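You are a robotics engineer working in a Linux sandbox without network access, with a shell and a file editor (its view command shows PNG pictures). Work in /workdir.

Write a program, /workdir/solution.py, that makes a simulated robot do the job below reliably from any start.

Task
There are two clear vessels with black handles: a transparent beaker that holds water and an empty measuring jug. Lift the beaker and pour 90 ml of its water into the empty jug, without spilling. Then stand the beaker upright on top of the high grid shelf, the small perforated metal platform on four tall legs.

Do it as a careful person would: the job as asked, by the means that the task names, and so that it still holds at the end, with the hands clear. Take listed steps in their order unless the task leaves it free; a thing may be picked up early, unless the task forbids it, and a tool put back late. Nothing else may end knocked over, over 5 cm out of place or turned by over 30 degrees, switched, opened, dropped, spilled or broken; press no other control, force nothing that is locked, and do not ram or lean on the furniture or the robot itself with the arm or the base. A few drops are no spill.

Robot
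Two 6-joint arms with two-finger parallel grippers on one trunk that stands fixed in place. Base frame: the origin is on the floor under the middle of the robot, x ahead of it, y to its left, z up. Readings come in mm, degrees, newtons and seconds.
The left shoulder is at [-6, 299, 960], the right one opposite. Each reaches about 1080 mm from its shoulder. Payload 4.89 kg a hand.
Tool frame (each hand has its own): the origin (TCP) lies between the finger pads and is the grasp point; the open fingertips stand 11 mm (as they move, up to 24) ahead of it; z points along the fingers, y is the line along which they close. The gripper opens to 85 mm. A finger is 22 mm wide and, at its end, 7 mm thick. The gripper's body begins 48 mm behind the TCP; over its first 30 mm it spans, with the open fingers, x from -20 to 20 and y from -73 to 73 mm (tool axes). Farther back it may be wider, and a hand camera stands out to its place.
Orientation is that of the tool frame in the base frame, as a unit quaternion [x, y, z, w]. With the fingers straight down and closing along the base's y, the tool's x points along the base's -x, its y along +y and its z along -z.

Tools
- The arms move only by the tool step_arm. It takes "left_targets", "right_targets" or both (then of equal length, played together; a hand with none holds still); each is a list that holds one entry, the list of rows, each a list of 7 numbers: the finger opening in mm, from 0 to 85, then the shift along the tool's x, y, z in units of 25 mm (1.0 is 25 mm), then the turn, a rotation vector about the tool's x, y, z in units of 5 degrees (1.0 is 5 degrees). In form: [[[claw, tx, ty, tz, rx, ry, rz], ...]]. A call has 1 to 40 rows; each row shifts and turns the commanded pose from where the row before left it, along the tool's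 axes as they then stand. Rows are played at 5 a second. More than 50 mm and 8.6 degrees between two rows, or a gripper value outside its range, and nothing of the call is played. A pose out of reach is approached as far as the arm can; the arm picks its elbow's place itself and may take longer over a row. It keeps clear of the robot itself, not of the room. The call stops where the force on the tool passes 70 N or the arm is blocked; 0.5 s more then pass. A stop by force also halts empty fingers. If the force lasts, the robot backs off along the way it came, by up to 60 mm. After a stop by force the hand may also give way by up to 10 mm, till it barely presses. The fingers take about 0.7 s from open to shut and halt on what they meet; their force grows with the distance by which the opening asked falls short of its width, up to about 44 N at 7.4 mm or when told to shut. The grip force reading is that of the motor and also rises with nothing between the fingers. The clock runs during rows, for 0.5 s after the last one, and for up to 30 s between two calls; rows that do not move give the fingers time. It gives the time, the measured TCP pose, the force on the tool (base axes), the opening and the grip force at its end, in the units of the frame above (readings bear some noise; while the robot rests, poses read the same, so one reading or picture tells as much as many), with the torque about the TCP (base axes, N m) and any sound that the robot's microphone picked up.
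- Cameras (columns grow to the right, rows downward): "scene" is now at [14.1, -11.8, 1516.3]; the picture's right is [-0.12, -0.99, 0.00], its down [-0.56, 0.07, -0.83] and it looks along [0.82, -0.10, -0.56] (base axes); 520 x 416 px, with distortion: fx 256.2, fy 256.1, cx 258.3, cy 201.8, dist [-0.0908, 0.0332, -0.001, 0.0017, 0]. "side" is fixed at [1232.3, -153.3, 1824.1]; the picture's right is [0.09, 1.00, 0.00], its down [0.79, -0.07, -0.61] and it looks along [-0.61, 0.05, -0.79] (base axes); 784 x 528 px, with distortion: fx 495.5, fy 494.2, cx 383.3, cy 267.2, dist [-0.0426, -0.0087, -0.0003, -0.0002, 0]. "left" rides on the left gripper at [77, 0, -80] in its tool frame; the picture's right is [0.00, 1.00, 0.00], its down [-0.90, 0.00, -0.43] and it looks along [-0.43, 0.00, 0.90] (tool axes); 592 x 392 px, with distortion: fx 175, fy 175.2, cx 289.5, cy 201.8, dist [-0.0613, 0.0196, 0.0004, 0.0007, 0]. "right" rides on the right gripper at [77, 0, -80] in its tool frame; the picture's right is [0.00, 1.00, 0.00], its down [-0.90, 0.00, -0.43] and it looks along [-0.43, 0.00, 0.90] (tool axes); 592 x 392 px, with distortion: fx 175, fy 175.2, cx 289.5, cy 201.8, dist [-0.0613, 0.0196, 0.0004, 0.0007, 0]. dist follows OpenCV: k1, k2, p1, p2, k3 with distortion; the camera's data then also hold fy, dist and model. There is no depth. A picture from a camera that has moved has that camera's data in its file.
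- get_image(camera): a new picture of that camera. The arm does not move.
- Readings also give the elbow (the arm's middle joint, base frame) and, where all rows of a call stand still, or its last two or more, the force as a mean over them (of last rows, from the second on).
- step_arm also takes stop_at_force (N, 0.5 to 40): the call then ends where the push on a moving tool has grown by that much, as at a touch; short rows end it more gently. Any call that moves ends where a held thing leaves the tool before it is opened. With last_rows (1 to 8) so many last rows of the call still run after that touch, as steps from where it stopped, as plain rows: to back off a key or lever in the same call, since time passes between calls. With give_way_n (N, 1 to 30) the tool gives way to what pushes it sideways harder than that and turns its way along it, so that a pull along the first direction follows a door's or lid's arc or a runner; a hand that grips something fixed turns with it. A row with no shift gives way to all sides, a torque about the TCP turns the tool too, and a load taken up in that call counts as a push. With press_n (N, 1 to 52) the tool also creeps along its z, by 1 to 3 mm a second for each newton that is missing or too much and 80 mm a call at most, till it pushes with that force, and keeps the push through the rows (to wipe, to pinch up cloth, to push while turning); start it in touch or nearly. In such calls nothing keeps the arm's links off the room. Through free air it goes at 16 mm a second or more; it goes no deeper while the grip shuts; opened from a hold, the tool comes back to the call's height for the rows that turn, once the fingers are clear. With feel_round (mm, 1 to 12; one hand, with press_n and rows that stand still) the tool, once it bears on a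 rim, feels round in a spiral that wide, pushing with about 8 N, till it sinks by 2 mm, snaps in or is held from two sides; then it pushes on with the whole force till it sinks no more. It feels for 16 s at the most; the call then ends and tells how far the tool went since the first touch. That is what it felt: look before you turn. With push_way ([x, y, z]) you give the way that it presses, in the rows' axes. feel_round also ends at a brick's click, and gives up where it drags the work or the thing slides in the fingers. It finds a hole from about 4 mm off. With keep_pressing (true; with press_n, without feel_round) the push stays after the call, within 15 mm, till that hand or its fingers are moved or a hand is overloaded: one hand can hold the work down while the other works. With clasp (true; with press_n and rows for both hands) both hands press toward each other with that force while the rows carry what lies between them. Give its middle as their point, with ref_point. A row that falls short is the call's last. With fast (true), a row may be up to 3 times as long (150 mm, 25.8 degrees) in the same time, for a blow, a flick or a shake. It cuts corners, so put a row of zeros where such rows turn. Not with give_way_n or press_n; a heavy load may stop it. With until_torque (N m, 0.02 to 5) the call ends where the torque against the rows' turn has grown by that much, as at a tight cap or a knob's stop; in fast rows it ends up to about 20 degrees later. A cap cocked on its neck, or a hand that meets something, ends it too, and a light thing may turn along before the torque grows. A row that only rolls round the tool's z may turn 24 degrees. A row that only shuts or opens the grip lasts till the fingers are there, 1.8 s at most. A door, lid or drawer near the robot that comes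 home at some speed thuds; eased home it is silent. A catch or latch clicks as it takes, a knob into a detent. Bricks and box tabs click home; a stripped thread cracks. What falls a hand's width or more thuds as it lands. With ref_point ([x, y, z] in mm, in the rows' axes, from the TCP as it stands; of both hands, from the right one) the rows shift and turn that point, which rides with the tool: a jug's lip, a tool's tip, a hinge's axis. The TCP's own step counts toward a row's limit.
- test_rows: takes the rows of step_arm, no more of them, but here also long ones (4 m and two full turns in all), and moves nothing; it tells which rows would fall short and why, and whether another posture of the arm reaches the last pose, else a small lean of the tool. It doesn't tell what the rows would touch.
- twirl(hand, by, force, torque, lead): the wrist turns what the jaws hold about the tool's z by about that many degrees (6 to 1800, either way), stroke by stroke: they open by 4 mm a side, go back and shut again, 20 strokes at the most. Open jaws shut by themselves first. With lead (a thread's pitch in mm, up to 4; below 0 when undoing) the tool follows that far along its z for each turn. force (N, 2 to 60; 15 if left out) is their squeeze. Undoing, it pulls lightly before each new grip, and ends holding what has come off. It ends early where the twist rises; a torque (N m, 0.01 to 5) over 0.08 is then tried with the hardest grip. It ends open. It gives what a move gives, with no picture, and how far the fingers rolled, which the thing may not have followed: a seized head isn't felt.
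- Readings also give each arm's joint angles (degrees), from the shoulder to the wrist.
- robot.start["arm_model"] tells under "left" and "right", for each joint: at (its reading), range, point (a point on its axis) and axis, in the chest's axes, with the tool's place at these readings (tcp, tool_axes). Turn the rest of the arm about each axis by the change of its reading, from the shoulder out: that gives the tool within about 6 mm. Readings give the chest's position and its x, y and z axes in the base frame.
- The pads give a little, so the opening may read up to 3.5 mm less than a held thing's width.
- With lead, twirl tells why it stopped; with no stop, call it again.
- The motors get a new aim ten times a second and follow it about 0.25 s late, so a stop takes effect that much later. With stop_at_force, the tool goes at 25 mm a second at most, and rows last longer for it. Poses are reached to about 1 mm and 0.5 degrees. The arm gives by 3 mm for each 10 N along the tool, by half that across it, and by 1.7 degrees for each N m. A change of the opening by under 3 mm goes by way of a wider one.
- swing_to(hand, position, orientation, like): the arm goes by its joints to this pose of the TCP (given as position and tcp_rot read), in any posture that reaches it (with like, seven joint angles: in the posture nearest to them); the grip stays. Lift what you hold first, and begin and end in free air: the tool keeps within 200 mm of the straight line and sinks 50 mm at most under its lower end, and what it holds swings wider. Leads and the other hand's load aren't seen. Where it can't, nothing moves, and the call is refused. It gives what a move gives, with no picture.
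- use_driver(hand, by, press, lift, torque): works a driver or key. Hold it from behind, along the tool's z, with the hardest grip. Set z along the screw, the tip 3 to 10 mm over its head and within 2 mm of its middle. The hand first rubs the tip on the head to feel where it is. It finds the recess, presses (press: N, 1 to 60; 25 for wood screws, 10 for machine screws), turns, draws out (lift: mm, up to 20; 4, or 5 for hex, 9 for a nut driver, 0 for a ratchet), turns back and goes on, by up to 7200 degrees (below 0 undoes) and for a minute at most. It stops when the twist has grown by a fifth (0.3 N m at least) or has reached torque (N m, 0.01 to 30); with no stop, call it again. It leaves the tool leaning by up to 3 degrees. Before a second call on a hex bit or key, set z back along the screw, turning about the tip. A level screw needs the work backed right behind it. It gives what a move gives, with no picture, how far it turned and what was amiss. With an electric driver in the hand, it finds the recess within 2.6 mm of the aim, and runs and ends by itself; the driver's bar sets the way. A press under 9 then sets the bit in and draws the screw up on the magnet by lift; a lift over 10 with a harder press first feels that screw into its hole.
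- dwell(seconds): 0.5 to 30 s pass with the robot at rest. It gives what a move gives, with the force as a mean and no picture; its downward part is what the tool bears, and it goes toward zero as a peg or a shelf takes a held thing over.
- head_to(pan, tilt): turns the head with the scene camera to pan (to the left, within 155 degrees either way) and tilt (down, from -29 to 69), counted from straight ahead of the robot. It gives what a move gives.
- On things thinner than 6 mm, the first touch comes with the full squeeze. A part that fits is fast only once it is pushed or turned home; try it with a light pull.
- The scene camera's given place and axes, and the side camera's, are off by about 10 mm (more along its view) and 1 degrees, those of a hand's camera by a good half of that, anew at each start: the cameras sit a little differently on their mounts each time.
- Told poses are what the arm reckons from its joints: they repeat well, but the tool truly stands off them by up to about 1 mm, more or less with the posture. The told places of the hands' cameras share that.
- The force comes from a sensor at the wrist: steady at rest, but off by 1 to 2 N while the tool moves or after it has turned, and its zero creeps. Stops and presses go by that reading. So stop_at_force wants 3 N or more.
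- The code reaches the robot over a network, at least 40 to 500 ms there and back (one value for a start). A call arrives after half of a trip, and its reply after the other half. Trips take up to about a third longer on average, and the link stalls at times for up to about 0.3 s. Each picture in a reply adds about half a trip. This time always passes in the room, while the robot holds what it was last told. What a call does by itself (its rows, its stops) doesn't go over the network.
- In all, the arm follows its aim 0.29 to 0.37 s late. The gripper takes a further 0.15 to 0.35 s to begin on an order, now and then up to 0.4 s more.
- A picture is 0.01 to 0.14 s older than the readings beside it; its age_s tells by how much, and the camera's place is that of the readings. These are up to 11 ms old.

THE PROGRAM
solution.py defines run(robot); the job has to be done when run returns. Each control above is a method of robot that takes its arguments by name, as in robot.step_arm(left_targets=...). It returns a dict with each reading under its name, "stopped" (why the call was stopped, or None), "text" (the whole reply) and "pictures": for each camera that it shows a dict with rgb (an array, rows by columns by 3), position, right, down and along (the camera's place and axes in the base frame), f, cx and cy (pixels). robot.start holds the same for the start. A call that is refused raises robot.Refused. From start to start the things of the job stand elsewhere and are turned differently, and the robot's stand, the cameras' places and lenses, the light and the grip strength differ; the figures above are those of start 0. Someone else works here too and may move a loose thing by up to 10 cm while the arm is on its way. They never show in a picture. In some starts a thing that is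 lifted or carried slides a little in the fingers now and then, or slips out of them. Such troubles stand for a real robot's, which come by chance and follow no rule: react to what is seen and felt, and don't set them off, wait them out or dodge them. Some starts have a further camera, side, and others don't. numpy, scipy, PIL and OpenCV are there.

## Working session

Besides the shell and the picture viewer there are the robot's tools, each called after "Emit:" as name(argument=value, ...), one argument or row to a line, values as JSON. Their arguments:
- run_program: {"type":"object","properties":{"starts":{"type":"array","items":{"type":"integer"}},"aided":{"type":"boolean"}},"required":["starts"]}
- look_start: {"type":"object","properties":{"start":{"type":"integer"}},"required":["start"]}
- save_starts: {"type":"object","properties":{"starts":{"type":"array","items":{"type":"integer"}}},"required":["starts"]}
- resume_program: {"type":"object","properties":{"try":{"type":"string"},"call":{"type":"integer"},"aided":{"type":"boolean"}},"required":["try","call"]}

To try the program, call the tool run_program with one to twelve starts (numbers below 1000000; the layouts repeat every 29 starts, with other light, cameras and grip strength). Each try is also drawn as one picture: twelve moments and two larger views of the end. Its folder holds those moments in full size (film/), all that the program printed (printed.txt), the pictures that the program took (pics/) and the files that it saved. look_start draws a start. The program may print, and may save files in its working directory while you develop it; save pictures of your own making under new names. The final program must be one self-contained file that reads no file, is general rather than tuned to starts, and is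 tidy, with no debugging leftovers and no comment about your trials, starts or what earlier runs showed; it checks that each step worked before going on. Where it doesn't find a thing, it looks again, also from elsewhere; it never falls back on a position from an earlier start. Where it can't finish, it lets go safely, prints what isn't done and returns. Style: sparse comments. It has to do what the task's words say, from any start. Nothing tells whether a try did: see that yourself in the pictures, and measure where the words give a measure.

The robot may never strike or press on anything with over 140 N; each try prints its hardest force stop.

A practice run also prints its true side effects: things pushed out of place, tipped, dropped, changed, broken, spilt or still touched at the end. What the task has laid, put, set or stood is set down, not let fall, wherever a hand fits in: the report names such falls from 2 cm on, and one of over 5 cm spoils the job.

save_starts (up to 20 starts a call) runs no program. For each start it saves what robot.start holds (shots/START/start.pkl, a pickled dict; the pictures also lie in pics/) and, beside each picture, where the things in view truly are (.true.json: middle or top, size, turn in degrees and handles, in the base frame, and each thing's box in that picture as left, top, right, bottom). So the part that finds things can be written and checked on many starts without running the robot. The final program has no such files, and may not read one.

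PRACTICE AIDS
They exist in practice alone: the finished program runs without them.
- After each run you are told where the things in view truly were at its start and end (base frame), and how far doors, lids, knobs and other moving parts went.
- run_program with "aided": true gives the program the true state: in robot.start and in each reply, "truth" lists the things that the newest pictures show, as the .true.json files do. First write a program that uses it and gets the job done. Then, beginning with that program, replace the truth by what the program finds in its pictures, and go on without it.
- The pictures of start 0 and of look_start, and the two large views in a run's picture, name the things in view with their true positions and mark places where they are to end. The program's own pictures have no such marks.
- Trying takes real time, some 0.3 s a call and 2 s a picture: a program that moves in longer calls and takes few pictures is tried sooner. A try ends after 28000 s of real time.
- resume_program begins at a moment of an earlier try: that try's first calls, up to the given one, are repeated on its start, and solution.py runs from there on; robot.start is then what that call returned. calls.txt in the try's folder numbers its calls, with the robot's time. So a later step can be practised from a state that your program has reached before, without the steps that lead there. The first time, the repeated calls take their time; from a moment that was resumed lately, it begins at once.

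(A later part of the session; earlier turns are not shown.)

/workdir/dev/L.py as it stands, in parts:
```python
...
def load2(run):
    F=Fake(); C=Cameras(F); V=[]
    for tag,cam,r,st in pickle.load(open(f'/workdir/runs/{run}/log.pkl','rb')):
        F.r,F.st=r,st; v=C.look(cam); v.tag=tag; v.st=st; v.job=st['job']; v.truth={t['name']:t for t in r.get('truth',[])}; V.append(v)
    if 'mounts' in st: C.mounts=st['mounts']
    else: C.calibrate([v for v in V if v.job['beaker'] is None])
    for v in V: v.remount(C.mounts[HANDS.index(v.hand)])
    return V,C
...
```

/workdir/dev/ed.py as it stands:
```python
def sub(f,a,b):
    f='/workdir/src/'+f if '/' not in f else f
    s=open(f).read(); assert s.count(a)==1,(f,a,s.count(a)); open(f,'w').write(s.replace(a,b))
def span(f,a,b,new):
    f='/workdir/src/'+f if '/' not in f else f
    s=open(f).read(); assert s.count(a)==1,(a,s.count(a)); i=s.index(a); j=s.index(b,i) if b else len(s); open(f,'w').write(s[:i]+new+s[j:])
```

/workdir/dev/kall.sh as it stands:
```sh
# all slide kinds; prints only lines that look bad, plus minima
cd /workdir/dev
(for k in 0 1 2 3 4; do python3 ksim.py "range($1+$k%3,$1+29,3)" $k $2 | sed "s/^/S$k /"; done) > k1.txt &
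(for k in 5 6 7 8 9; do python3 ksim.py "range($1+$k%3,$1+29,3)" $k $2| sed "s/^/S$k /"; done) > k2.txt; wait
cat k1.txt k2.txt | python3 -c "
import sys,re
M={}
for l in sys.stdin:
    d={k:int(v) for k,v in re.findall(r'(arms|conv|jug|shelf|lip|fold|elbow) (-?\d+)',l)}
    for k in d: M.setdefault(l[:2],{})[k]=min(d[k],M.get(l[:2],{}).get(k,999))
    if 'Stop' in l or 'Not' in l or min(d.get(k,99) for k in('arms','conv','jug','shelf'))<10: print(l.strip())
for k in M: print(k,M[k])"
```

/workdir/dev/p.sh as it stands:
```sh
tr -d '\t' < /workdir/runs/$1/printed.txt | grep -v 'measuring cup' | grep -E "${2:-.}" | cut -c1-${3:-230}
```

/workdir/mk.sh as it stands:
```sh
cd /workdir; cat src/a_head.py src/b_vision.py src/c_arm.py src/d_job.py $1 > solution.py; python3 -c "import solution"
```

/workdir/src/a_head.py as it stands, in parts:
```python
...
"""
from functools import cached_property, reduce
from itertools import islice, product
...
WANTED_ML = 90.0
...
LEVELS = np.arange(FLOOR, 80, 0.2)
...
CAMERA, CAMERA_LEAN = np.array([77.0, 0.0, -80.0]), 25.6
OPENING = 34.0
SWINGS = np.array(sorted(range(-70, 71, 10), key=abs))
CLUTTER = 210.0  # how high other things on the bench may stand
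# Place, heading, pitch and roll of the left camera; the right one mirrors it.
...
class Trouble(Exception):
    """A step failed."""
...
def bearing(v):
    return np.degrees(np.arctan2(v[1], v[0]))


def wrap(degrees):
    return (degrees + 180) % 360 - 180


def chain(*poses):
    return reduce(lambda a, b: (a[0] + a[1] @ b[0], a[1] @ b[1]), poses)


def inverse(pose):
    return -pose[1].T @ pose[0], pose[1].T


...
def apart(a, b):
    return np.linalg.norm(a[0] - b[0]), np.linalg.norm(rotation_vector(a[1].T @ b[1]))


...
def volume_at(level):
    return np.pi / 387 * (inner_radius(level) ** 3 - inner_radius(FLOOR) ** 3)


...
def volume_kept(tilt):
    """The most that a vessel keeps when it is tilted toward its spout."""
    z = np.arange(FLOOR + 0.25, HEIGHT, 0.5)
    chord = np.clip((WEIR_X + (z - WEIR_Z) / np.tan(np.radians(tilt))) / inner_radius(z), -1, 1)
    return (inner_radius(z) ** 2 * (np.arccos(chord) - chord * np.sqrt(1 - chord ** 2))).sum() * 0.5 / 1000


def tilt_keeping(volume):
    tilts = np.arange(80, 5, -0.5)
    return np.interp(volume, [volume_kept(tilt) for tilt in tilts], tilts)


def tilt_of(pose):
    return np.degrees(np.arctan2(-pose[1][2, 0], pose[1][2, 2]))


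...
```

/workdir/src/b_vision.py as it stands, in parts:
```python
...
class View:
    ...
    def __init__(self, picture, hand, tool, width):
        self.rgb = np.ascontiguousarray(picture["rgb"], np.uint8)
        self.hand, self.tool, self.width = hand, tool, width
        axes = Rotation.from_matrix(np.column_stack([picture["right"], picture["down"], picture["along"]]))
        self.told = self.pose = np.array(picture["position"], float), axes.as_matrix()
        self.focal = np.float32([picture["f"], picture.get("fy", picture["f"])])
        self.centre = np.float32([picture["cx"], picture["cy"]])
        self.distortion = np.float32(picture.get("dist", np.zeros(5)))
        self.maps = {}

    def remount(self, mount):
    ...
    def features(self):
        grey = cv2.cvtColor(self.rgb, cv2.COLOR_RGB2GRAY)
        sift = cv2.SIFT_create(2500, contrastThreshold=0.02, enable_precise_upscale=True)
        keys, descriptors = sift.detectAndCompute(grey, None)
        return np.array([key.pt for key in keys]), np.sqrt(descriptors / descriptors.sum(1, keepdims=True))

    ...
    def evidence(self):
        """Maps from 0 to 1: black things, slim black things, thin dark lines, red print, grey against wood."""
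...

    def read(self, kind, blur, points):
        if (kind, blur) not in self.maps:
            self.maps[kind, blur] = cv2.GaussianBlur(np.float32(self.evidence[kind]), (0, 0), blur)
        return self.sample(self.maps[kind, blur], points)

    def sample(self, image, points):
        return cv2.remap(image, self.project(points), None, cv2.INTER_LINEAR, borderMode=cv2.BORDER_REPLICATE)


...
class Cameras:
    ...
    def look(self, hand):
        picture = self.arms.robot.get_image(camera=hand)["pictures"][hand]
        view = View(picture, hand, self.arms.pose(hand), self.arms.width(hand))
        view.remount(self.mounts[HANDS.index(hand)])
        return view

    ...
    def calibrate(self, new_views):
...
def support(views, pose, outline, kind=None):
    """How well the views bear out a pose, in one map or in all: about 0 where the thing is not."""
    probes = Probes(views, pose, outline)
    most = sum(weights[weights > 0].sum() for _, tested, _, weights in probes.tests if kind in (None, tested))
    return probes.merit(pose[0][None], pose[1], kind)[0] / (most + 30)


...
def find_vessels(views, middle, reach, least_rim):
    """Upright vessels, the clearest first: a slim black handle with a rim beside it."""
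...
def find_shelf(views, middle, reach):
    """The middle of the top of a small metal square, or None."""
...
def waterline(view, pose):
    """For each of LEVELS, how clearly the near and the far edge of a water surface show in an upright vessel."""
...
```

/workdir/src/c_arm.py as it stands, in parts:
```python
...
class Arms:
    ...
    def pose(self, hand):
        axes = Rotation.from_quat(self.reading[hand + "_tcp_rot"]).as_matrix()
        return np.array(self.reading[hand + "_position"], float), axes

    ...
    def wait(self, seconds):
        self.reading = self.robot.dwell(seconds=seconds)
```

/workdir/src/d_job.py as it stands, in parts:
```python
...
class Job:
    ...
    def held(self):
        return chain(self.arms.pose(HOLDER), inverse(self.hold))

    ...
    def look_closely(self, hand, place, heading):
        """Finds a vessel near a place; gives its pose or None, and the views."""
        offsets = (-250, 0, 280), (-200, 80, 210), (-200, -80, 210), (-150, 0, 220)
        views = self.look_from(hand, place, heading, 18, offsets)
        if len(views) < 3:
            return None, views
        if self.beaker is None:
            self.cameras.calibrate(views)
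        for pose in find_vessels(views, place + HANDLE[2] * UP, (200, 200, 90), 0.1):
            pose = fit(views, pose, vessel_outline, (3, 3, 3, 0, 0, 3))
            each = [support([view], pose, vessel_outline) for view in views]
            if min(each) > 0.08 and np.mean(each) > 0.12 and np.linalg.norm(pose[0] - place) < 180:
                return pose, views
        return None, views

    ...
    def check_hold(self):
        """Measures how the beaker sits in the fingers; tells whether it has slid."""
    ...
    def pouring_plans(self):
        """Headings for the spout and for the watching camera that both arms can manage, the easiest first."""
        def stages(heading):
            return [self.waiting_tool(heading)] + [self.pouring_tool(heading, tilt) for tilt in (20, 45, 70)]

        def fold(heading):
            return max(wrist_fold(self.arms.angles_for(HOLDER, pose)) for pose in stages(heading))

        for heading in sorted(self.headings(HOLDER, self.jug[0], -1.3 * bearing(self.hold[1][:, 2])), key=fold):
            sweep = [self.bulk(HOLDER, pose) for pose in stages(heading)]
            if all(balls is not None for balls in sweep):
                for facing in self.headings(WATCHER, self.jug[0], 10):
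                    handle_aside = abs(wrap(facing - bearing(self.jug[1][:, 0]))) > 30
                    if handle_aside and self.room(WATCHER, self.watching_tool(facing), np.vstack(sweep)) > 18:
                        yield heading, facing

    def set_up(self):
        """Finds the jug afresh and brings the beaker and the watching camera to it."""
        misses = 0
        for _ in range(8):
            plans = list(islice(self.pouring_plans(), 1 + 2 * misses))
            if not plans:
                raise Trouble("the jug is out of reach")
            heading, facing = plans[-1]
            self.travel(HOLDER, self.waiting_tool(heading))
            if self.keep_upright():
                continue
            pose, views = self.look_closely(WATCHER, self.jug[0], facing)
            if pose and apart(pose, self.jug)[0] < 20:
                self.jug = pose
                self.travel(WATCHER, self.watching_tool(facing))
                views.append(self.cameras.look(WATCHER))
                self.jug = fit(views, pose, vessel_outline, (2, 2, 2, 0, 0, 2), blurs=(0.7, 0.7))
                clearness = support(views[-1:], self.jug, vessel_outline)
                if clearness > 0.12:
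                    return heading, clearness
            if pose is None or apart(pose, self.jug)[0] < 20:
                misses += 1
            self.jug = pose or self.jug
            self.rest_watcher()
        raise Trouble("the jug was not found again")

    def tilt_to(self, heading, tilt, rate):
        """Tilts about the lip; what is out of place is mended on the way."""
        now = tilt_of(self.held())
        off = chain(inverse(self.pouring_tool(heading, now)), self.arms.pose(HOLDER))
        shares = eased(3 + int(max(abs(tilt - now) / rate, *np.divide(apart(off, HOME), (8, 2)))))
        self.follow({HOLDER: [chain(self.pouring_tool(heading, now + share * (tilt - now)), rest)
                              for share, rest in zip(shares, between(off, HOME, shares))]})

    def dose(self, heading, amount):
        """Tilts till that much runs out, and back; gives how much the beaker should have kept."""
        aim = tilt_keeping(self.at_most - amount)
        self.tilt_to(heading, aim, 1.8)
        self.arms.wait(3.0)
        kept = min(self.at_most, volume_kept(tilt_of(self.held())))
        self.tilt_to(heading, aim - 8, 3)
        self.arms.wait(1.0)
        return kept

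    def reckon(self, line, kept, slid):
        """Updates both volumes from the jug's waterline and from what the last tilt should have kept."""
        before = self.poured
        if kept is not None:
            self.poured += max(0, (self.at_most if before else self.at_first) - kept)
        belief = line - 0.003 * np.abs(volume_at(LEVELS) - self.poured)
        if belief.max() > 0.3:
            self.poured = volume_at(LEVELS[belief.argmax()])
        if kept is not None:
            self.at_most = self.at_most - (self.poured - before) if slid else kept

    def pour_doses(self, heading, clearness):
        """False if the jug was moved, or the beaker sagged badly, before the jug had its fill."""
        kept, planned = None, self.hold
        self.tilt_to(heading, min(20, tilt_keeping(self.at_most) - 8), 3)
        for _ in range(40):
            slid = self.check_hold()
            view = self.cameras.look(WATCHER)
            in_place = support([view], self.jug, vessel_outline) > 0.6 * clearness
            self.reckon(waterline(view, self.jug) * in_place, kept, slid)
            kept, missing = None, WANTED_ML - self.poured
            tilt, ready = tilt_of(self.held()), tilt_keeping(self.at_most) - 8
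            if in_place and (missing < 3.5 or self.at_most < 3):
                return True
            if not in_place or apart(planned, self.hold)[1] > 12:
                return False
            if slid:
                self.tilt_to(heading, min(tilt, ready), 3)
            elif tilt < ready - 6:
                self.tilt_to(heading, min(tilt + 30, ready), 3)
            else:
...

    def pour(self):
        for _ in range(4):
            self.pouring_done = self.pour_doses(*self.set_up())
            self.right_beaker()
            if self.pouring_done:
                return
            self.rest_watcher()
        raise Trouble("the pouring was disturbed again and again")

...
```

Emit:
run_program(
  starts=[3,13,2,10,15,18,21,24],
  aided=true,
)

```text
start 3: the simulator could not run this start; take another

start 13: the simulator could not run this start; take another

start 2: the simulator could not run this start; take another

start 10: the program ran to its end; ended at 354 s after 142 calls; force stops 0; side effects: none; picture: runs/009_start10/film.png
truly, at the start (base frame, mm): transparent beaker middle [943.0, -131.0, 946.0], turned -113.0 degrees; cloudy measuring jug middle [612.0, 241.0, 915.0], turned 0.0 degrees; high grid shelf top [631.0, -352.0, 1041.0], turned 0.0 degrees
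truly, at the end (base frame, mm): transparent beaker middle [638.0, -341.0, 1096.0], turned -126.0 degrees; cloudy measuring jug middle [617.0, 188.0, 915.0], turned 3.0 degrees; high grid shelf top [631.0, -352.0, 1041.0], turned 0.0 degrees
truly, parts that move: wax paper box lid turns from 0 (shut) to 130 (open) degrees: 18.6 at the start, 18.6 to 18.6 on the way, 18.6 at the end; upright clamp handle slides from 0 (shut) to -43 (open) mm: 0 at the start, 0 to 0 on the way, 0 at the end; upright clamp screw turns from 0 (shut) to 3700 (open) degrees: 7.3 at the start, 7.3 to 7.3 on the way, 7.3 at the end; upright clamp pad slides from -58 (shut) to 42 (open) mm: 0.1 at the start, 0.1 to 0.1 on the way, 0.1 at the end
ld[] -> <[ 630.3 -351.1 1042.2] yaw -126.9 lean 0.5> ERR [-0.9 -0.2  1.2] yaw -126.0 tilt 1 red 0.27 tcp [-3.7 -0.  68.3] psi 63 pitch 41.4 moved [0.90, 0.85] w 17.6
342s #62 let_go[] -> None
354s #66 find_vessels[4v, [ 629.5 -351.1 1107.6], [200, 200, 90], 0.10] -> [<[ 630.1 -350.6 1041.8] yaw -126.8 lean 0.0>]
354s #66 look_closely[, left, [ 629.5 -351.1 1042.6], -63.54] -> [<[ 630.1 -350.6 1041.9] yaw -127.0 lean 0.0>, 4v] ERR [-0.7 -0.   0.9] yaw -126.0 tilt 0 [0.17, 0.15, 0.21, 0.27]
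The jug holds about 89 ml.
																																																																																																																																																																																																																																																																																																																																																																																																																																																																																																																																																																																																																																																																																																																																																																																																																																																																																																																																																																																																																																																																																																																																																																																																																																																																																																																																																																																																																																																																																																																																																																																																																																																																																																																																																																																																																																																																																																																																																																																																																														
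89.33207495397298 True True

start 15: the program ran to its end; ended at 282 s after 118 calls; force stops 0; side effects: none; picture: runs/009_start15/film.png
truly, at the start (base frame, mm): transparent beaker middle [943.0, -181.0, 946.0], turned -113.0 degrees; cloudy measuring jug middle [679.0, 159.0, 915.0], turned -3.0 degrees; high grid shelf top [631.0, -402.0, 1041.0], turned 0.0 degrees
truly, at the end (base frame, mm): transparent beaker middle [639.0, -391.0, 1096.0], turned -127.0 degrees; cloudy measuring jug middle [679.0, 159.0, 915.0], turned -3.0 degrees; high grid shelf top [631.0, -402.0, 1041.0], turned 0.0 degrees
truly, parts that move: wax paper box lid turns from 0 (shut) to 130 (open) degrees: 18.6 at the start, 18.6 to 18.6 on the way, 18.6 at the end; upright clamp handle slides from 0 (shut) to -43 (open) mm: 0 at the start, 0 to 0 on the way, 0 at the end; upright clamp screw turns from 0 (shut) to 3700 (open) degrees: 7.3 at the start, 7.3 to 7.3 on the way, 7.3 at the end; upright clamp pad slides from -58 (shut) to 42 (open) mm: 0.1 at the start, 0.1 to 0.1 on the way, 0.1 at the end
ld[] -> <[ 630.9 -399.7 1042. ] yaw -127.6 lean 0.1> ERR [-0.9  0.7  1. ] yaw -127.0 tilt 0 red 0.27 tcp [-7.6 -0.6 67.7] psi 63 pitch 23.3 moved [0.55, 0.25] w 17.5
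270s #52 let_go[] -> None
282s #56 find_vessels[4v, [ 630.7 -399.7 1106.5], [200, 200, 90], 0.10] -> [<[ 631.  -399.5 1041.6] yaw -127.1 lean 0.0>]
282s #56 look_closely[, left, [ 630.7 -399.7 1041.5], -65.15] -> [<[ 631.1 -399.5 1041.6] yaw -127.1 lean 0.0>, 4v] ERR [-0.7  1.1  0.6] yaw -127.0 tilt 0 [0.18, 0.16, 0.25, 0.23]
The jug holds about 88 ml.
																																																																																																																																																																																																																																																																																																																																																																																																																																																																																																																																																																																																																																																																																																																																																																																																																																																																																																																																																																																																																																																																																																																																																																																																																																																																																																																																																																																																																																																																																																																																																																																																																																																																																																																																																																																																																																																																																																																																																																																																																														
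88.18753826030547 True True

start 18: the program ran to its end; ended at 270 s after 112 calls; force stops 0; side effects: none; picture: runs/009_start18/film.png
truly, at the start (base frame, mm): transparent beaker middle [943.0, -181.0, 946.0], turned -113.0 degrees; cloudy measuring jug middle [709.0, 169.0, 915.0], turned -156.0 degrees; high grid shelf top [631.0, -402.0, 1041.0], turned 0.0 degrees
truly, at the end (base frame, mm): transparent beaker middle [638.0, -391.0, 1096.0], turned -128.0 degrees; cloudy measuring jug middle [709.0, 169.0, 915.0], turned -156.0 degrees; high grid shelf top [631.0, -402.0, 1041.0], turned 0.0 degrees
truly, parts that move: wax paper box lid turns from 0 (shut) to 130 (open) degrees: 18.6 at the start, 18.6 to 18.6 on the way, 18.6 at the end; upright clamp handle slides from 0 (shut) to -43 (open) mm: 0 at the start, 0 to 0 on the way, 0 at the end; upright clamp screw turns from 0 (shut) to 3700 (open) degrees: 7.3 at the start, 7.3 to 7.3 on the way, 7.3 at the end; upright clamp pad slides from -58 (shut) to 42 (open) mm: 0.1 at the start, 0.1 to 0.1 on the way, 0.1 at the end
ld[] -> <[ 629.6 -400.4 1041.3] yaw -129.1 lean 0.3> ERR [-0.6 -0.   0.2] yaw -128.0 tilt 0 red 0.29 tcp [-4.5 -0.4 68.6] psi 64 pitch 41.4 moved [0.41, 0.61] w 17.6
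258s #49 let_go[] -> None
269s #53 find_vessels[4v, [ 629.5 -400.7 1106.5], [200, 200, 90], 0.10] -> [<[ 629.8 -400.  1040.9] yaw -129.0 lean 0.0>]
269s #53 look_closely[, left, [ 629.5 -400.7 1041.5], -65.24] -> [<[ 629.8 -400.1 1040.8] yaw -128.9 lean 0.0>, 4v] ERR [-0.6  0.3 -0.2] yaw -128.0 tilt 0 [0.16, 0.16, 0.21, 0.23]
The jug holds about 92 ml.
																																																																																																																																																																																																																																																																																																																																																																																																																																																																																																																																																																																																																																																																																																																																																																																																																																																																																																																																																																																																																																																																																																																																																																																																																																																																																																																																																																																																																																																																																																																																																																																																																																																																																																																																																																																																																																																																																																																																																																																																																														
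91.62530165242214 True True

start 21: the program ran to its end; ended at 314 s after 112 calls; force stops 0; side effects: none; picture: runs/009_start21/film.png
truly, at the start (base frame, mm): transparent beaker middle [943.0, -131.0, 946.0], turned -113.0 degrees; cloudy measuring jug middle [716.0, 234.0, 915.0], turned -75.0 degrees; high grid shelf top [631.0, -352.0, 1041.0], turned 0.0 degrees
truly, at the end (base frame, mm): transparent beaker middle [640.0, -339.0, 1096.0], turned -126.0 degrees; cloudy measuring jug middle [716.0, 234.0, 915.0], turned -75.0 degrees; high grid shelf top [631.0, -352.0, 1041.0], turned 0.0 degrees
truly, parts that move: wax paper box lid turns from 0 (shut) to 130 (open) degrees: 18.6 at the start, 18.6 to 18.6 on the way, 18.6 at the end; upright clamp handle slides from 0 (shut) to -43 (open) mm: 0 at the start, 0 to 0 on the way, 0 at the end; upright clamp screw turns from 0 (shut) to 3700 (open) degrees: 7.3 at the start, 7.3 to 7.3 on the way, 7.3 at the end; upright clamp pad slides from -58 (shut) to 42 (open) mm: 0.1 at the start, 0.1 to 0.1 on the way, 0.1 at the end
_held[] -> <[ 633.4 -348.5 1041.5] yaw -126.7 lean 0.3> ERR [0.8 0.1 0.4] yaw -126.0 tilt 1 red 0.24 tcp [-4.3 -0.3 68.2] psi 63 pitch 41.3 moved [1.03, 0.70] w 17.7
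299s #49 let_go[] -> None
313s #53 find_vessels[4v, [ 632.7 -349.2 1106.9], [200, 200, 90], 0.10] -> [<[ 633.2 -348.9 1041. ] yaw -126.8 lean 0.0>]
313s #53 look_closely[, left, [ 632.7 -349.2 1041.9], -63.33] -> [<[ 633.2 -348.9 1041. ] yaw -126.8 lean 0.0>, 4v] ERR [ 0.4 -0.3  0. ] yaw -126.0 tilt 0 [0.15, 0.14, 0.18, 0.21]
The jug holds about 90 ml.
																																																																																																																																																																																																																																																																																																																																																																																																																																																																																																																																																																																																																																																																																																																																																																																																																																																																																																																																																																																																																																																																																																																																																																																																																																																																																																																																																																																																																																																																																																																																																																																																																																																																																																																																																																																																																																																																																																																																																																																																																														
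90.47799580585608 True True

start 24: the simulator could not run this start; take another
```

```bash
cd /workdir; ls runs | tail -9; ls runs/009_start3 2>/dev/null; free -m; cat /sys/fs/cgroup/memory.events 2>/dev/null; cat /sys/fs/cgroup/memory.peak 2>/dev/null; df -h /workdir | tail -1; sh dev/p.sh 009_start10 'MOVED|look_closely|support|reckon|set_up|follow' 220; sh dev/p.sh 009_start15 'find_held|reckon' 300 | sed -E 's/find_held.*lean ([0-9.]+)>.*(tilt [0-9]+)/lean \1 \2/'
```

```text
008_start7
009_start10
009_start13
009_start15
009_start18
009_start2
009_start21
009_start24
009_start3
pics
printed.txt
solution.py
               total        used        free      shared  buff/cache   available
Mem:            3984         373        3493          13         339        3610
Swap:              0           0           0
/dev/vda        252G  3.3G   78G   5% /
45s #16 look_closely[, left, [595.  241.6 861.2], -28.43] -> [<[623.9 241.8 860.5] yaw 0.4 lean 0.0>, 4v] ERR [-0.1  0.7  0.5] yaw 0.0 tilt 0 [0.17, 0.24, 0.20, 0.23]
60s #20 look_closely[, left, [ 949.5 -116.6  891.1], -41.09] -> [<[ 937.4 -142.1  891.1] yaw -113.6 lean 0.0>, 4v] ERR [-0.8 -0.1  0.1] yaw -113.0 tilt 0 [0.14, 0.24, 0.24, 0.24]
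68s #21 support[approach] -> 0.29
71s #22 support[approach] -> 0.32
74s #23 support[approach] -> 0.33
130s #31 look_closely[, right, [623.9 241.8 860.5], 59.56] -> [<[624.9 242.1 859.9] yaw -0.7 lean 0.0>, 4v] ERR [ 0.9  1.2 -0.1] yaw 0.0 tilt 0 [0.25, 0.23, 0.38, 0.35]
#31 MOVED cloudy measuring jug [612.0, 241.0, 915.0] 0.0 -> [617.0, 188.0, 915.0] 3.0
135s #32 support[set_up] -> 0.01
166s #37 look_closely[, right, [624.9 242.1 859.9], 69.52] -> [<[630.2 189.9 860.6] yaw 2.9 lean 0.0>, 4v] ERR [1.3 1.3 0.6] yaw 3.0 tilt 0 [0.31, 0.27, 0.39, 0.34]
177s #37 follow[[[5.07, 0.43]], [0.70, -0.10, -2.10]] -> None
198s #42 look_closely[, right, [630.2 189.9 860.6], 66.92] -> [<[630.3 190.2 860.2] yaw 2.8 lean 0.0>, 4v] ERR [1.3 1.6 0.2] yaw 3.0 tilt 0 [0.28, 0.29, 0.37, 0.34]
203s #43 support[set_up] -> 0.35
203s #43 set_up[] -> [-94.24, 0.35]
209s #45 support[pour_doses] -> 0.35
209s #45 reckon[, peak 0.10 475.2ml, None, False] -> None poured 0.0 at_most 164.6
216s #47 support[pour_doses] -> 0.35
216s #47 reckon[, peak 0.09 421.1ml, None, False] -> None poured 0.0 at_most 164.6
234s #49 support[pour_doses] -> 0.35
234s #49 reckon[, peak 0.75 51.2ml, 108.46, False] -> None poured 51.2 at_most 108.5
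250s #51 support[pour_doses] -> 0.35
250s #51 reckon[, peak 0.77 80.2ml, 81.66, False] -> None poured 80.2 at_most 81.7
265s #53 support[pour_doses] -> 0.35
265s #53 reckon[, peak 0.78 80.2ml, 71.76, False] -> None poured 80.2 at_most 71.8
279s #55 support[pour_doses] -> 0.36
279s #55 reckon[, peak 0.75 89.3ml, 61.14, False] -> None poured 89.3 at_most 61.1
330s #61 follow[[[8.85, 0.57]], [0.20, -0.20, 1.00]] -> stopped in row 25 (left hand): the force on the tool changed
354s #66 look_closely[, left, [ 629.5 -351.1 1042.6], -63.54] -> [<[ 630.1 -350.6 1041.9] yaw -127.0 lean 0.0>, 4v] ERR [-0.7 -0.   0.9] yaw -126.0 tilt 0 [0.17, 0.15, 0.21, 0.27]
89s #24 lean 0.1 tilt 0 red 0.28 tcp [-5.  -0.6 67.2] psi 64 pitch 37.1 moved [0.95, 0.90] w 17.5
94s #25 lean 0.4 tilt 0 red 0.28 tcp [-5.  -0.6 66.7] psi 63 pitch 37.0 moved [1.37, 0.99] w 17.5
100s #26 lean 0.5 tilt 0 red 0.30 tcp [-4.9 -0.6 66.8] psi 63 pitch 37.2 moved [1.22, 0.81] w 17.5
110s #27 lean 0.8 tilt 0 red 0.27 tcp [-4.9 -0.6 66.9] psi 63 pitch 37.0 moved [1.74, 1.04] w 17.5
135s #33 lean 19.6 tilt 19 red 0.28 tcp [-5.  -0.9 66.9] psi 63 pitch 37.2 moved [0.44, 0.36] w 17.5
135s #34 reckon[, peak 0.16 468.9ml, None, False] -> None poured 0.0 at_most 163.3
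140s #35 lean 47.2 tilt 47 red 0.24 tcp [-5.9 -0.9 66.8] psi 64 pitch 32.8 moved [5.62, 4.25] w 17.5
140s #36 reckon[, peak 0.17 468.9ml, None, True] -> None poured 0.0 at_most 163.3
145s #37 lean 45.8 tilt 45 red 0.22 tcp [-5.7 -0.8 67.2] psi 64 pitch 32.8 moved [0.55, 0.18] w 17.5
145s #38 reckon[, peak 0.16 470.4ml, None, False] -> None poured 0.0 at_most 163.3
162s #39 lean 51.4 tilt 51 red 0.24 tcp [-6.1 -0.8 67.4] psi 64 pitch 32.9 moved [0.78, 0.21] w 17.5
162s #40 reckon[, peak 0.83 41.4ml, 111.50, False] -> None poured 41.4 at_most 111.5
180s #41 lean 55.6 tilt 55 red 0.27 tcp [-6.2 -1.  67.3] psi 64 pitch 32.8 moved [0.75, 0.15] w 17.5
180s #42 reckon[, peak 0.87 81.3ml, 71.26, False] -> None poured 81.3 at_most 71.3
196s #43 lean 57.2 tilt 57 red 0.26 tcp [-5.8 -0.3 67.3] psi 63 pitch 32.9 moved [0.72, 0.32] w 17.5
196s #44 reckon[, peak 0.86 88.2ml, 63.42, False] -> None poured 88.2 at_most 63.4
222s #48 lean 0.3 tilt 0 red 0.27 tcp [-6.3 -0.6 66.7] psi 63 pitch 32.8 moved [1.15, 0.46] w 17.5
236s #49 lean 9.3 tilt 9 red 0.31 tcp [-7.6 -0.8 68.6] psi 63 pitch 23.3 moved [11.74, 9.51] w 17.5
242s #50 lean 0.0 tilt 0 red 0.27 tcp [-7.5 -1.1 68.2] psi 63 pitch 23.4 moved [0.54, 0.28] w 17.5
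248s #51 lean 0.2 tilt 0 red 0.28 tcp [-7.3 -1.4 68. ] psi 63 pitch 23.3 moved [0.90, 0.22] w 17.5
257s #52 lean 0.1 tilt 0 red 0.27 tcp [-7.6 -0.6 67.7] psi 63 pitch 23.3 moved [0.55, 0.25] w 17.5
```

```bash
cd /workdir; for s in 3 13 2 24; do echo == $s; wc -c runs/009_start$s/printed.txt; ls runs/009_start$s/pics | wc -l; sh dev/p.sh 009_start$s | tail -4; done; dmesg 2>/dev/null | grep -i -E 'kill|oom' | tail -8 | cut -c1-250
```

```text
== 3
3539 runs/009_start3/printed.txt
86
128s #36 reckon[, peak 0.16 461.1ml, None, False] -> None poured 0.0 at_most 163.3
133s #37 find_held[] -> <[ 734.   413.8 1000.3] yaw -83.7 lean 45.2> ERR [ 0.2 -0.6 -0.4] yaw -82.0 tilt 45 red 0.20 tcp [-7.  -0.1 67.3] psi 63 pitch 34.5 moved [0.37, 0.14] w 17.6
133s #38 support[pour_doses] -> 0.27
133s #38 reckon[, peak 0.17 461.1ml, None, False] -> None poured 0.0 at_most 163.3
== 13
3324 runs/009_start13/printed.txt
82
129s #34 reckon[, peak 0.25 430.2ml, None, False] -> None poured 0.0 at_most 163.3
134s #35 find_held[] -> <[ 781.1  359.8 1027.2] yaw -87.2 lean 45.2> ERR [-0.3 -0.7  0.5] yaw -86.0 tilt 46 red 0.25 tcp [-3.6  0.2 68.5] psi 64 pitch 40.9 moved [1.77, 1.17] w 17.7
134s #36 support[pour_doses] -> 0.13
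134s #36 reckon[, peak 0.25 430.2ml, None, False] -> None poured 0.0 at_most 163.3
== 2
2274 runs/009_start2/printed.txt
70
87s #24 find_held[] -> <[933.6 -91.8 949.7] yaw -113.6 lean 0.5> ERR [-0.7 -1.3 -0.2] yaw -112.0 tilt 0 red 0.31 tcp [-4.7  1.1 68.7] psi 63 pitch 41.9 moved [1.23, 0.20] w 17.6
92s #25 find_held[] -> <[912.  -78.6 994.3] yaw -113.7 lean 0.7> ERR [-1.4 -1.3 -0.6] yaw -112.0 tilt 0 red 0.31 tcp [-4.5  1.  68.8] psi 63 pitch 41.8 moved [0.86, 0.28] w 17.6
98s #26 find_held[] -> <[ 815.1  -22.4 1060.2] yaw -113.6 lean 0.3> ERR [-1.3 -0.6 -0.7] yaw -112.0 tilt 0 red 0.31 tcp [-4.4  1.2 69. ] psi 63 pitch 41.8 moved [1.03, 0.31] w 17.6
109s #27 find_held[] -> <[ 614.9  467.5 1088.9] yaw -84.6 lean 3.4> ERR [-0.4 -1.2 -0.8] yaw -84.0 tilt 3 red 0.28 tcp [-4.9  1.2 68.8] psi 63 pitch 38.6 moved [4.39, 3.39] w 17.6
== 24
3081 runs/009_start24/printed.txt
86
129s #33 find_held[] -> <[ 769.1  443.5 1092.9] yaw -83.0 lean 0.4> ERR [-0.5 -2.  -0. ] yaw -82.0 tilt 0 red 0.26 tcp [-4.   1.3 68.2] psi 62 pitch 41.8 moved [0.60, 0.55] w 17.5
144s #37 find_vessels[4v, [789.6 269.9 922.8], [200, 200, 90], 0.10] -> [<[789.  269.8 857.8] yaw -99.7 lean 0.0>]
144s #37 look_closely[, right, [789.6 269.9 857.8], 63.40] -> [<[789.  269.8 857.9] yaw -99.7 lean 0.0>, 4v] ERR [ 0.1  0.6 -2.1] yaw -100.0 tilt 0 [0.15, 0.20, 0.12, 0.18]
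152s #38 support[set_up] -> 0.11
```

```bash
cd /workdir; sh dev/p.sh 009_start10 'find_held|reckon' 300 | sed -E 's/find_held.*lean ([0-9.]+)>.*(tilt [0-9]+)/lean \1 \2/'; ls runs/009_start24/pics | tail -14; cd dev; cat > t10.py <<'E'
from L import *
import resource
rss=lambda:resource.getrusage(resource.RUSAGE_SELF).ru_maxrss//1024
print('base',rss()); V,C=load2('009_start10'); print('loaded',rss())
C.calibrate(V[:12]); print('cal',rss())
find_shelf(V[:12],np.array([775,0,1068.]),(375,700,100)); print('shelf',rss())
find_vessels(V[:12],np.array([775,0,948.]),(375,700,110),.01); print('vessels',rss())
print([(k,x.dtype) for k,x in V[0].evidence.items()],len(V[0].maps),V[0].features[1].shape,V[0].features[1].dtype)
E
python3 t10.py
```

```text
85s #24 lean 0.8 tilt 0 red 0.27 tcp [-3.7  0.1 68.3] psi 63 pitch 41.5 moved [0.65, 0.65] w 17.6
90s #25 lean 0.4 tilt 0 red 0.27 tcp [-3.6  0.2 68.8] psi 63 pitch 41.7 moved [0.70, 0.51] w 17.6
96s #26 lean 0.4 tilt 0 red 0.28 tcp [-4.  -0.3 68.5] psi 63 pitch 41.8 moved [0.79, 0.57] w 17.6
110s #27 lean 1.2 tilt 1 red 0.24 tcp [-4.3  0.2 68.1] psi 63 pitch 41.6 moved [0.91, 0.97] w 17.6
147s #33 lean 0.8 tilt 0 red 0.23 tcp [-3.6 -0.2 68.2] psi 63 pitch 41.7 moved [1.27, 0.89] w 17.6
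180s #38 lean 0.8 tilt 1 red 0.24 tcp [-3.8  0.2 68. ] psi 63 pitch 41.7 moved [0.63, 0.75] w 17.6
209s #44 lean 20.7 tilt 20 red 0.20 tcp [-4.3  0.1 68.4] psi 63 pitch 41.7 moved [0.80, 0.90] w 17.6
209s #45 reckon[, peak 0.10 475.2ml, None, False] -> None poured 0.0 at_most 164.6
216s #46 lean 46.0 tilt 46 red 0.21 tcp [-4.1  0.2 68.3] psi 63 pitch 41.6 moved [0.65, 0.88] w 17.6
216s #47 reckon[, peak 0.09 421.1ml, None, False] -> None poured 0.0 at_most 164.6
234s #48 lean 51.7 tilt 51 red 0.24 tcp [-4.1  0.9 69. ] psi 63 pitch 41.5 moved [0.78, 0.61] w 17.6
234s #49 reckon[, peak 0.75 51.2ml, 108.46, False] -> None poured 51.2 at_most 108.5
250s #50 lean 55.5 tilt 55 red 0.24 tcp [-4.3 -0.2 68.3] psi 64 pitch 41.5 moved [0.91, 1.11] w 17.6
250s #51 reckon[, peak 0.77 80.2ml, 81.66, False] -> None poured 80.2 at_most 81.7
265s #52 lean 56.0 tilt 56 red 0.24 tcp [-4.2  0.2 68.3] psi 64 pitch 41.4 moved [0.30, 0.35] w 17.6
265s #53 reckon[, peak 0.78 80.2ml, 71.76, False] -> None poured 80.2 at_most 71.8
279s #54 lean 57.6 tilt 57 red 0.23 tcp [-4.1  0.4 68.5] psi 63 pitch 41.2 moved [0.63, 0.67] w 17.6
279s #55 reckon[, peak 0.75 89.3ml, 61.14, False] -> None poured 89.3 at_most 61.1
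303s #59 lean 0.5 tilt 0 red 0.24 tcp [-3.9 -0.3 68.3] psi 63 pitch 41.7 moved [0.95, 0.60] w 17.6
317s #60 lean 0.4 tilt 0 red 0.27 tcp [-3.5 -0.1 68.6] psi 63 pitch 41.8 moved [0.74, 0.85] w 17.6
322s #61 lean 0.4 tilt 0 red 0.28 tcp [-3.6  0.1 68.2] psi 63 pitch 41.4 moved [0.58, 0.80] w 17.6
330s #62 lean 0.5 tilt 1 red 0.27 tcp [-3.7 -0.  68.3] psi 63 pitch 41.4 moved [0.90, 0.85] w 17.6
081_left.json
081_left.png
084_right.json
084_right.png
086_right.json
086_right.png
088_right.json
088_right.png
090_right.json
090_right.png
093_right.json
093_right.png
097_left.json
097_left.png
base 80
loaded 127
cal 194
shelf 270
vessels 378
[('dark', dtype('float32')), ('slim', dtype('float32')), ('line', dtype('float32')), ('red', dtype('float32')), ('grey', dtype('float32'))] 14 (1477, 128) float32
```

```bash
cd /workdir; ls runs/009_start13/pics | tail -4; python3 -c "
import cv2,numpy as np,glob
f=[sorted(glob.glob(f'runs/009_start{s}/pics/*right.png'))[i] for s,i in((24,-1),(13,-1),(3,-1),(10,-4))]
I=[cv2.resize(cv2.imread(x)[::-1,::-1][110:310,170:430],None,fx=2.5,fy=2.5,interpolation=cv2.INTER_CUBIC) for x in f]
cv2.imwrite('dev/m.png',np.vstack([np.hstack(I[:2]),np.hstack(I[2:])]))"
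```

```text
084_right.json
084_right.png
091_left.json
091_left.png
```

View /workdir/dev/m.png

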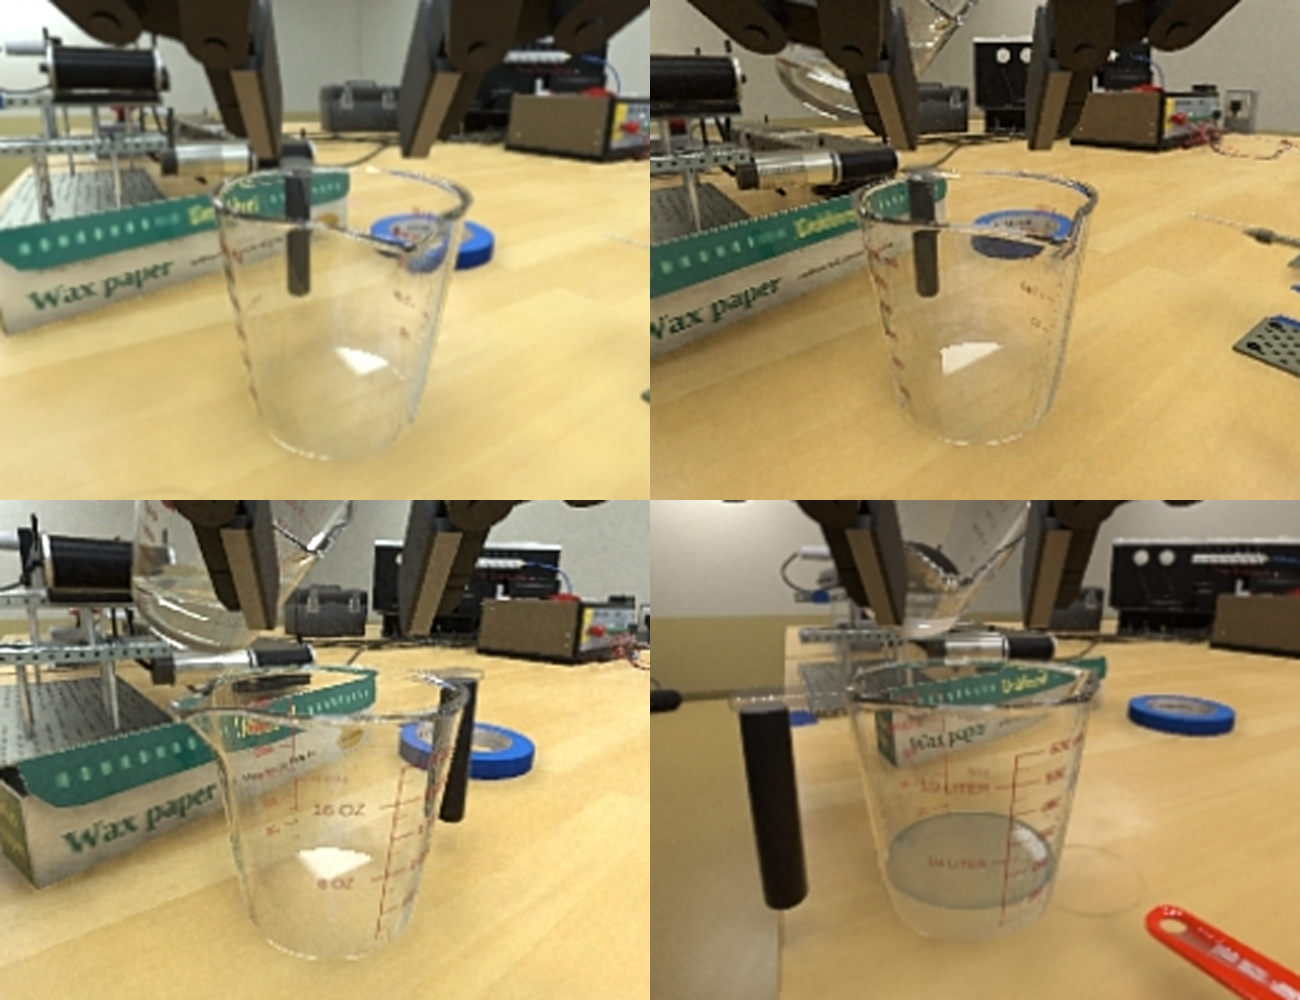

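```bash
cd /workdir/dev && python3 - <<'E'
from ed import *
F='d_job.py'
sub('a_head.py','cached_property, reduce','cached_property, lru_cache, reduce')
sub('b_vision.py','        self.maps = {}\n','')
span('b_vision.py','    def read(self','    def sample(','''    @lru_cache(maxsize=40)
    def blurred(self, kind, blur):
        return cv2.GaussianBlur(np.float32(self.evidence[kind]), (0, 0), blur)

    def read(self, kind, blur, points):
        return self.sample(self.blurred(kind, blur), points)

''')
sub(F,'handle_aside = abs(wrap(facing - bearing(self.jug[1][:, 0]))) > 30','handle_aside = 30 < abs(wrap(facing - bearing(self.jug[1][:, 0]))) < 155')
sub(F,'if clearness > 0.12:','if clearness > 0.08:')
sub(F,'min(each) > 0.08 and','min(each) > 0.06 and')
span(F,'    def dose(self','    def pour(self','''    def dose(self, heading, amount):
        """Tilts till that much runs out, and back; gives the tool's pose at the full tilt."""
        aim = tilt_keeping(self.at_most - amount)
        self.tilt_to(heading, aim, 1.8)
        self.arms.wait(3.0)
        peak = self.arms.pose(HOLDER)
        self.tilt_to(heading, aim - TILT_BACK, 3)
        self.arms.wait(1.0)
        return peak

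    def reckon(self, line, kept, slid):
        """Updates both volumes from the jug's waterline and from what the last tilt should have kept."""
        before = self.poured
        if kept is not None:
            self.poured += max(0, (self.at_most if before else self.at_first) - kept)
        belief = line - 0.003 * np.abs(volume_at(LEVELS) - self.poured)
        if belief.max() > 0.3:
            self.poured = volume_at(LEVELS[belief.argmax()])
        if kept is not None:
            self.at_most = self.at_most - (self.poured - before) if slid else kept

    def pour_doses(self, heading, clearness):
        """False if the jug was moved, or the beaker sagged badly, before the jug had its fill."""
        peak, planned = None, self.hold
        self.tilt_to(heading, min(20, tilt_keeping(self.at_most) - TILT_BACK), 3)
        for _ in range(40):
            before = self.hold
            slid = self.check_hold()
            kept = peak and max(volume_kept(tilt_of(chain(peak, inverse(hold)))) for hold in (before, self.hold))
            view = self.cameras.look(WATCHER)
            in_place = support([view], self.jug, vessel_outline) > 0.6 * clearness
            self.reckon(waterline(view, self.jug) * in_place, kept, slid)
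            peak, missing = None, WANTED_ML - self.poured
            tilt, ready = tilt_of(self.held()), tilt_keeping(self.at_most) - TILT_BACK
            if in_place and (missing < 3.5 or self.at_most < 3):
                return True
            if not in_place or apart(planned, self.hold)[1] > 12:
                return False
            if slid:
                self.tilt_to(heading, min(tilt, ready), 3)
            elif tilt < ready - 6:
                self.tilt_to(heading, min(tilt + 30, ready), 3)
            else:
                peak = self.dose(heading, min(55, missing + 1 if missing < 20 else missing - 10))
        raise Trouble("the pouring did not come to an end")

''')
sub('a_head.py','OPENING = 34.0\n','OPENING = 34.0\nTILT_BACK = 6.0\n')
E
python3 t10.py 2>&1 | head -5; sh kall.sh 0 0; cd ..; sh mk.sh dev/tail.py
```

```text
base 80
loaded 127
cal 194
shelf 270
vessels 308
S0 {'arms': 47, 'conv': 61, 'elbow': 11, 'fold': 47, 'jug': 18, 'lip': -60, 'shelf': 47}
S1 {'arms': 58, 'conv': 65, 'elbow': 29, 'fold': 46, 'jug': 18, 'lip': -76, 'shelf': 40}
S2 {'arms': 54, 'conv': 57, 'elbow': 11, 'fold': 32, 'jug': 17, 'lip': -119, 'shelf': 18}
S3 {'arms': 32, 'conv': 78, 'elbow': 11, 'fold': 46, 'jug': 24, 'lip': -63, 'shelf': 43}
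S4 {'arms': 26, 'conv': 67, 'elbow': 29, 'fold': 28, 'jug': 24, 'lip': -63, 'shelf': 23}
S5 {'arms': 29, 'conv': 41, 'elbow': 11, 'fold': 15, 'jug': 24, 'lip': -63, 'shelf': 31}
S6 {'arms': 28, 'conv': 61, 'elbow': 11, 'fold': 42, 'jug': 18, 'lip': -54, 'shelf': 31}
S7 {'arms': 29, 'conv': 63, 'elbow': 10, 'fold': 22, 'jug': 17, 'lip': -57, 'shelf': 53}
S8 {'arms': 38, 'conv': 66, 'elbow': 11, 'fold': 42, 'jug': 17, 'lip': -62, 'shelf': 31}
S9 {'arms': 47, 'conv': 61, 'elbow': 11, 'fold': 45, 'jug': 18, 'lip': -60, 'shelf': 33}
```

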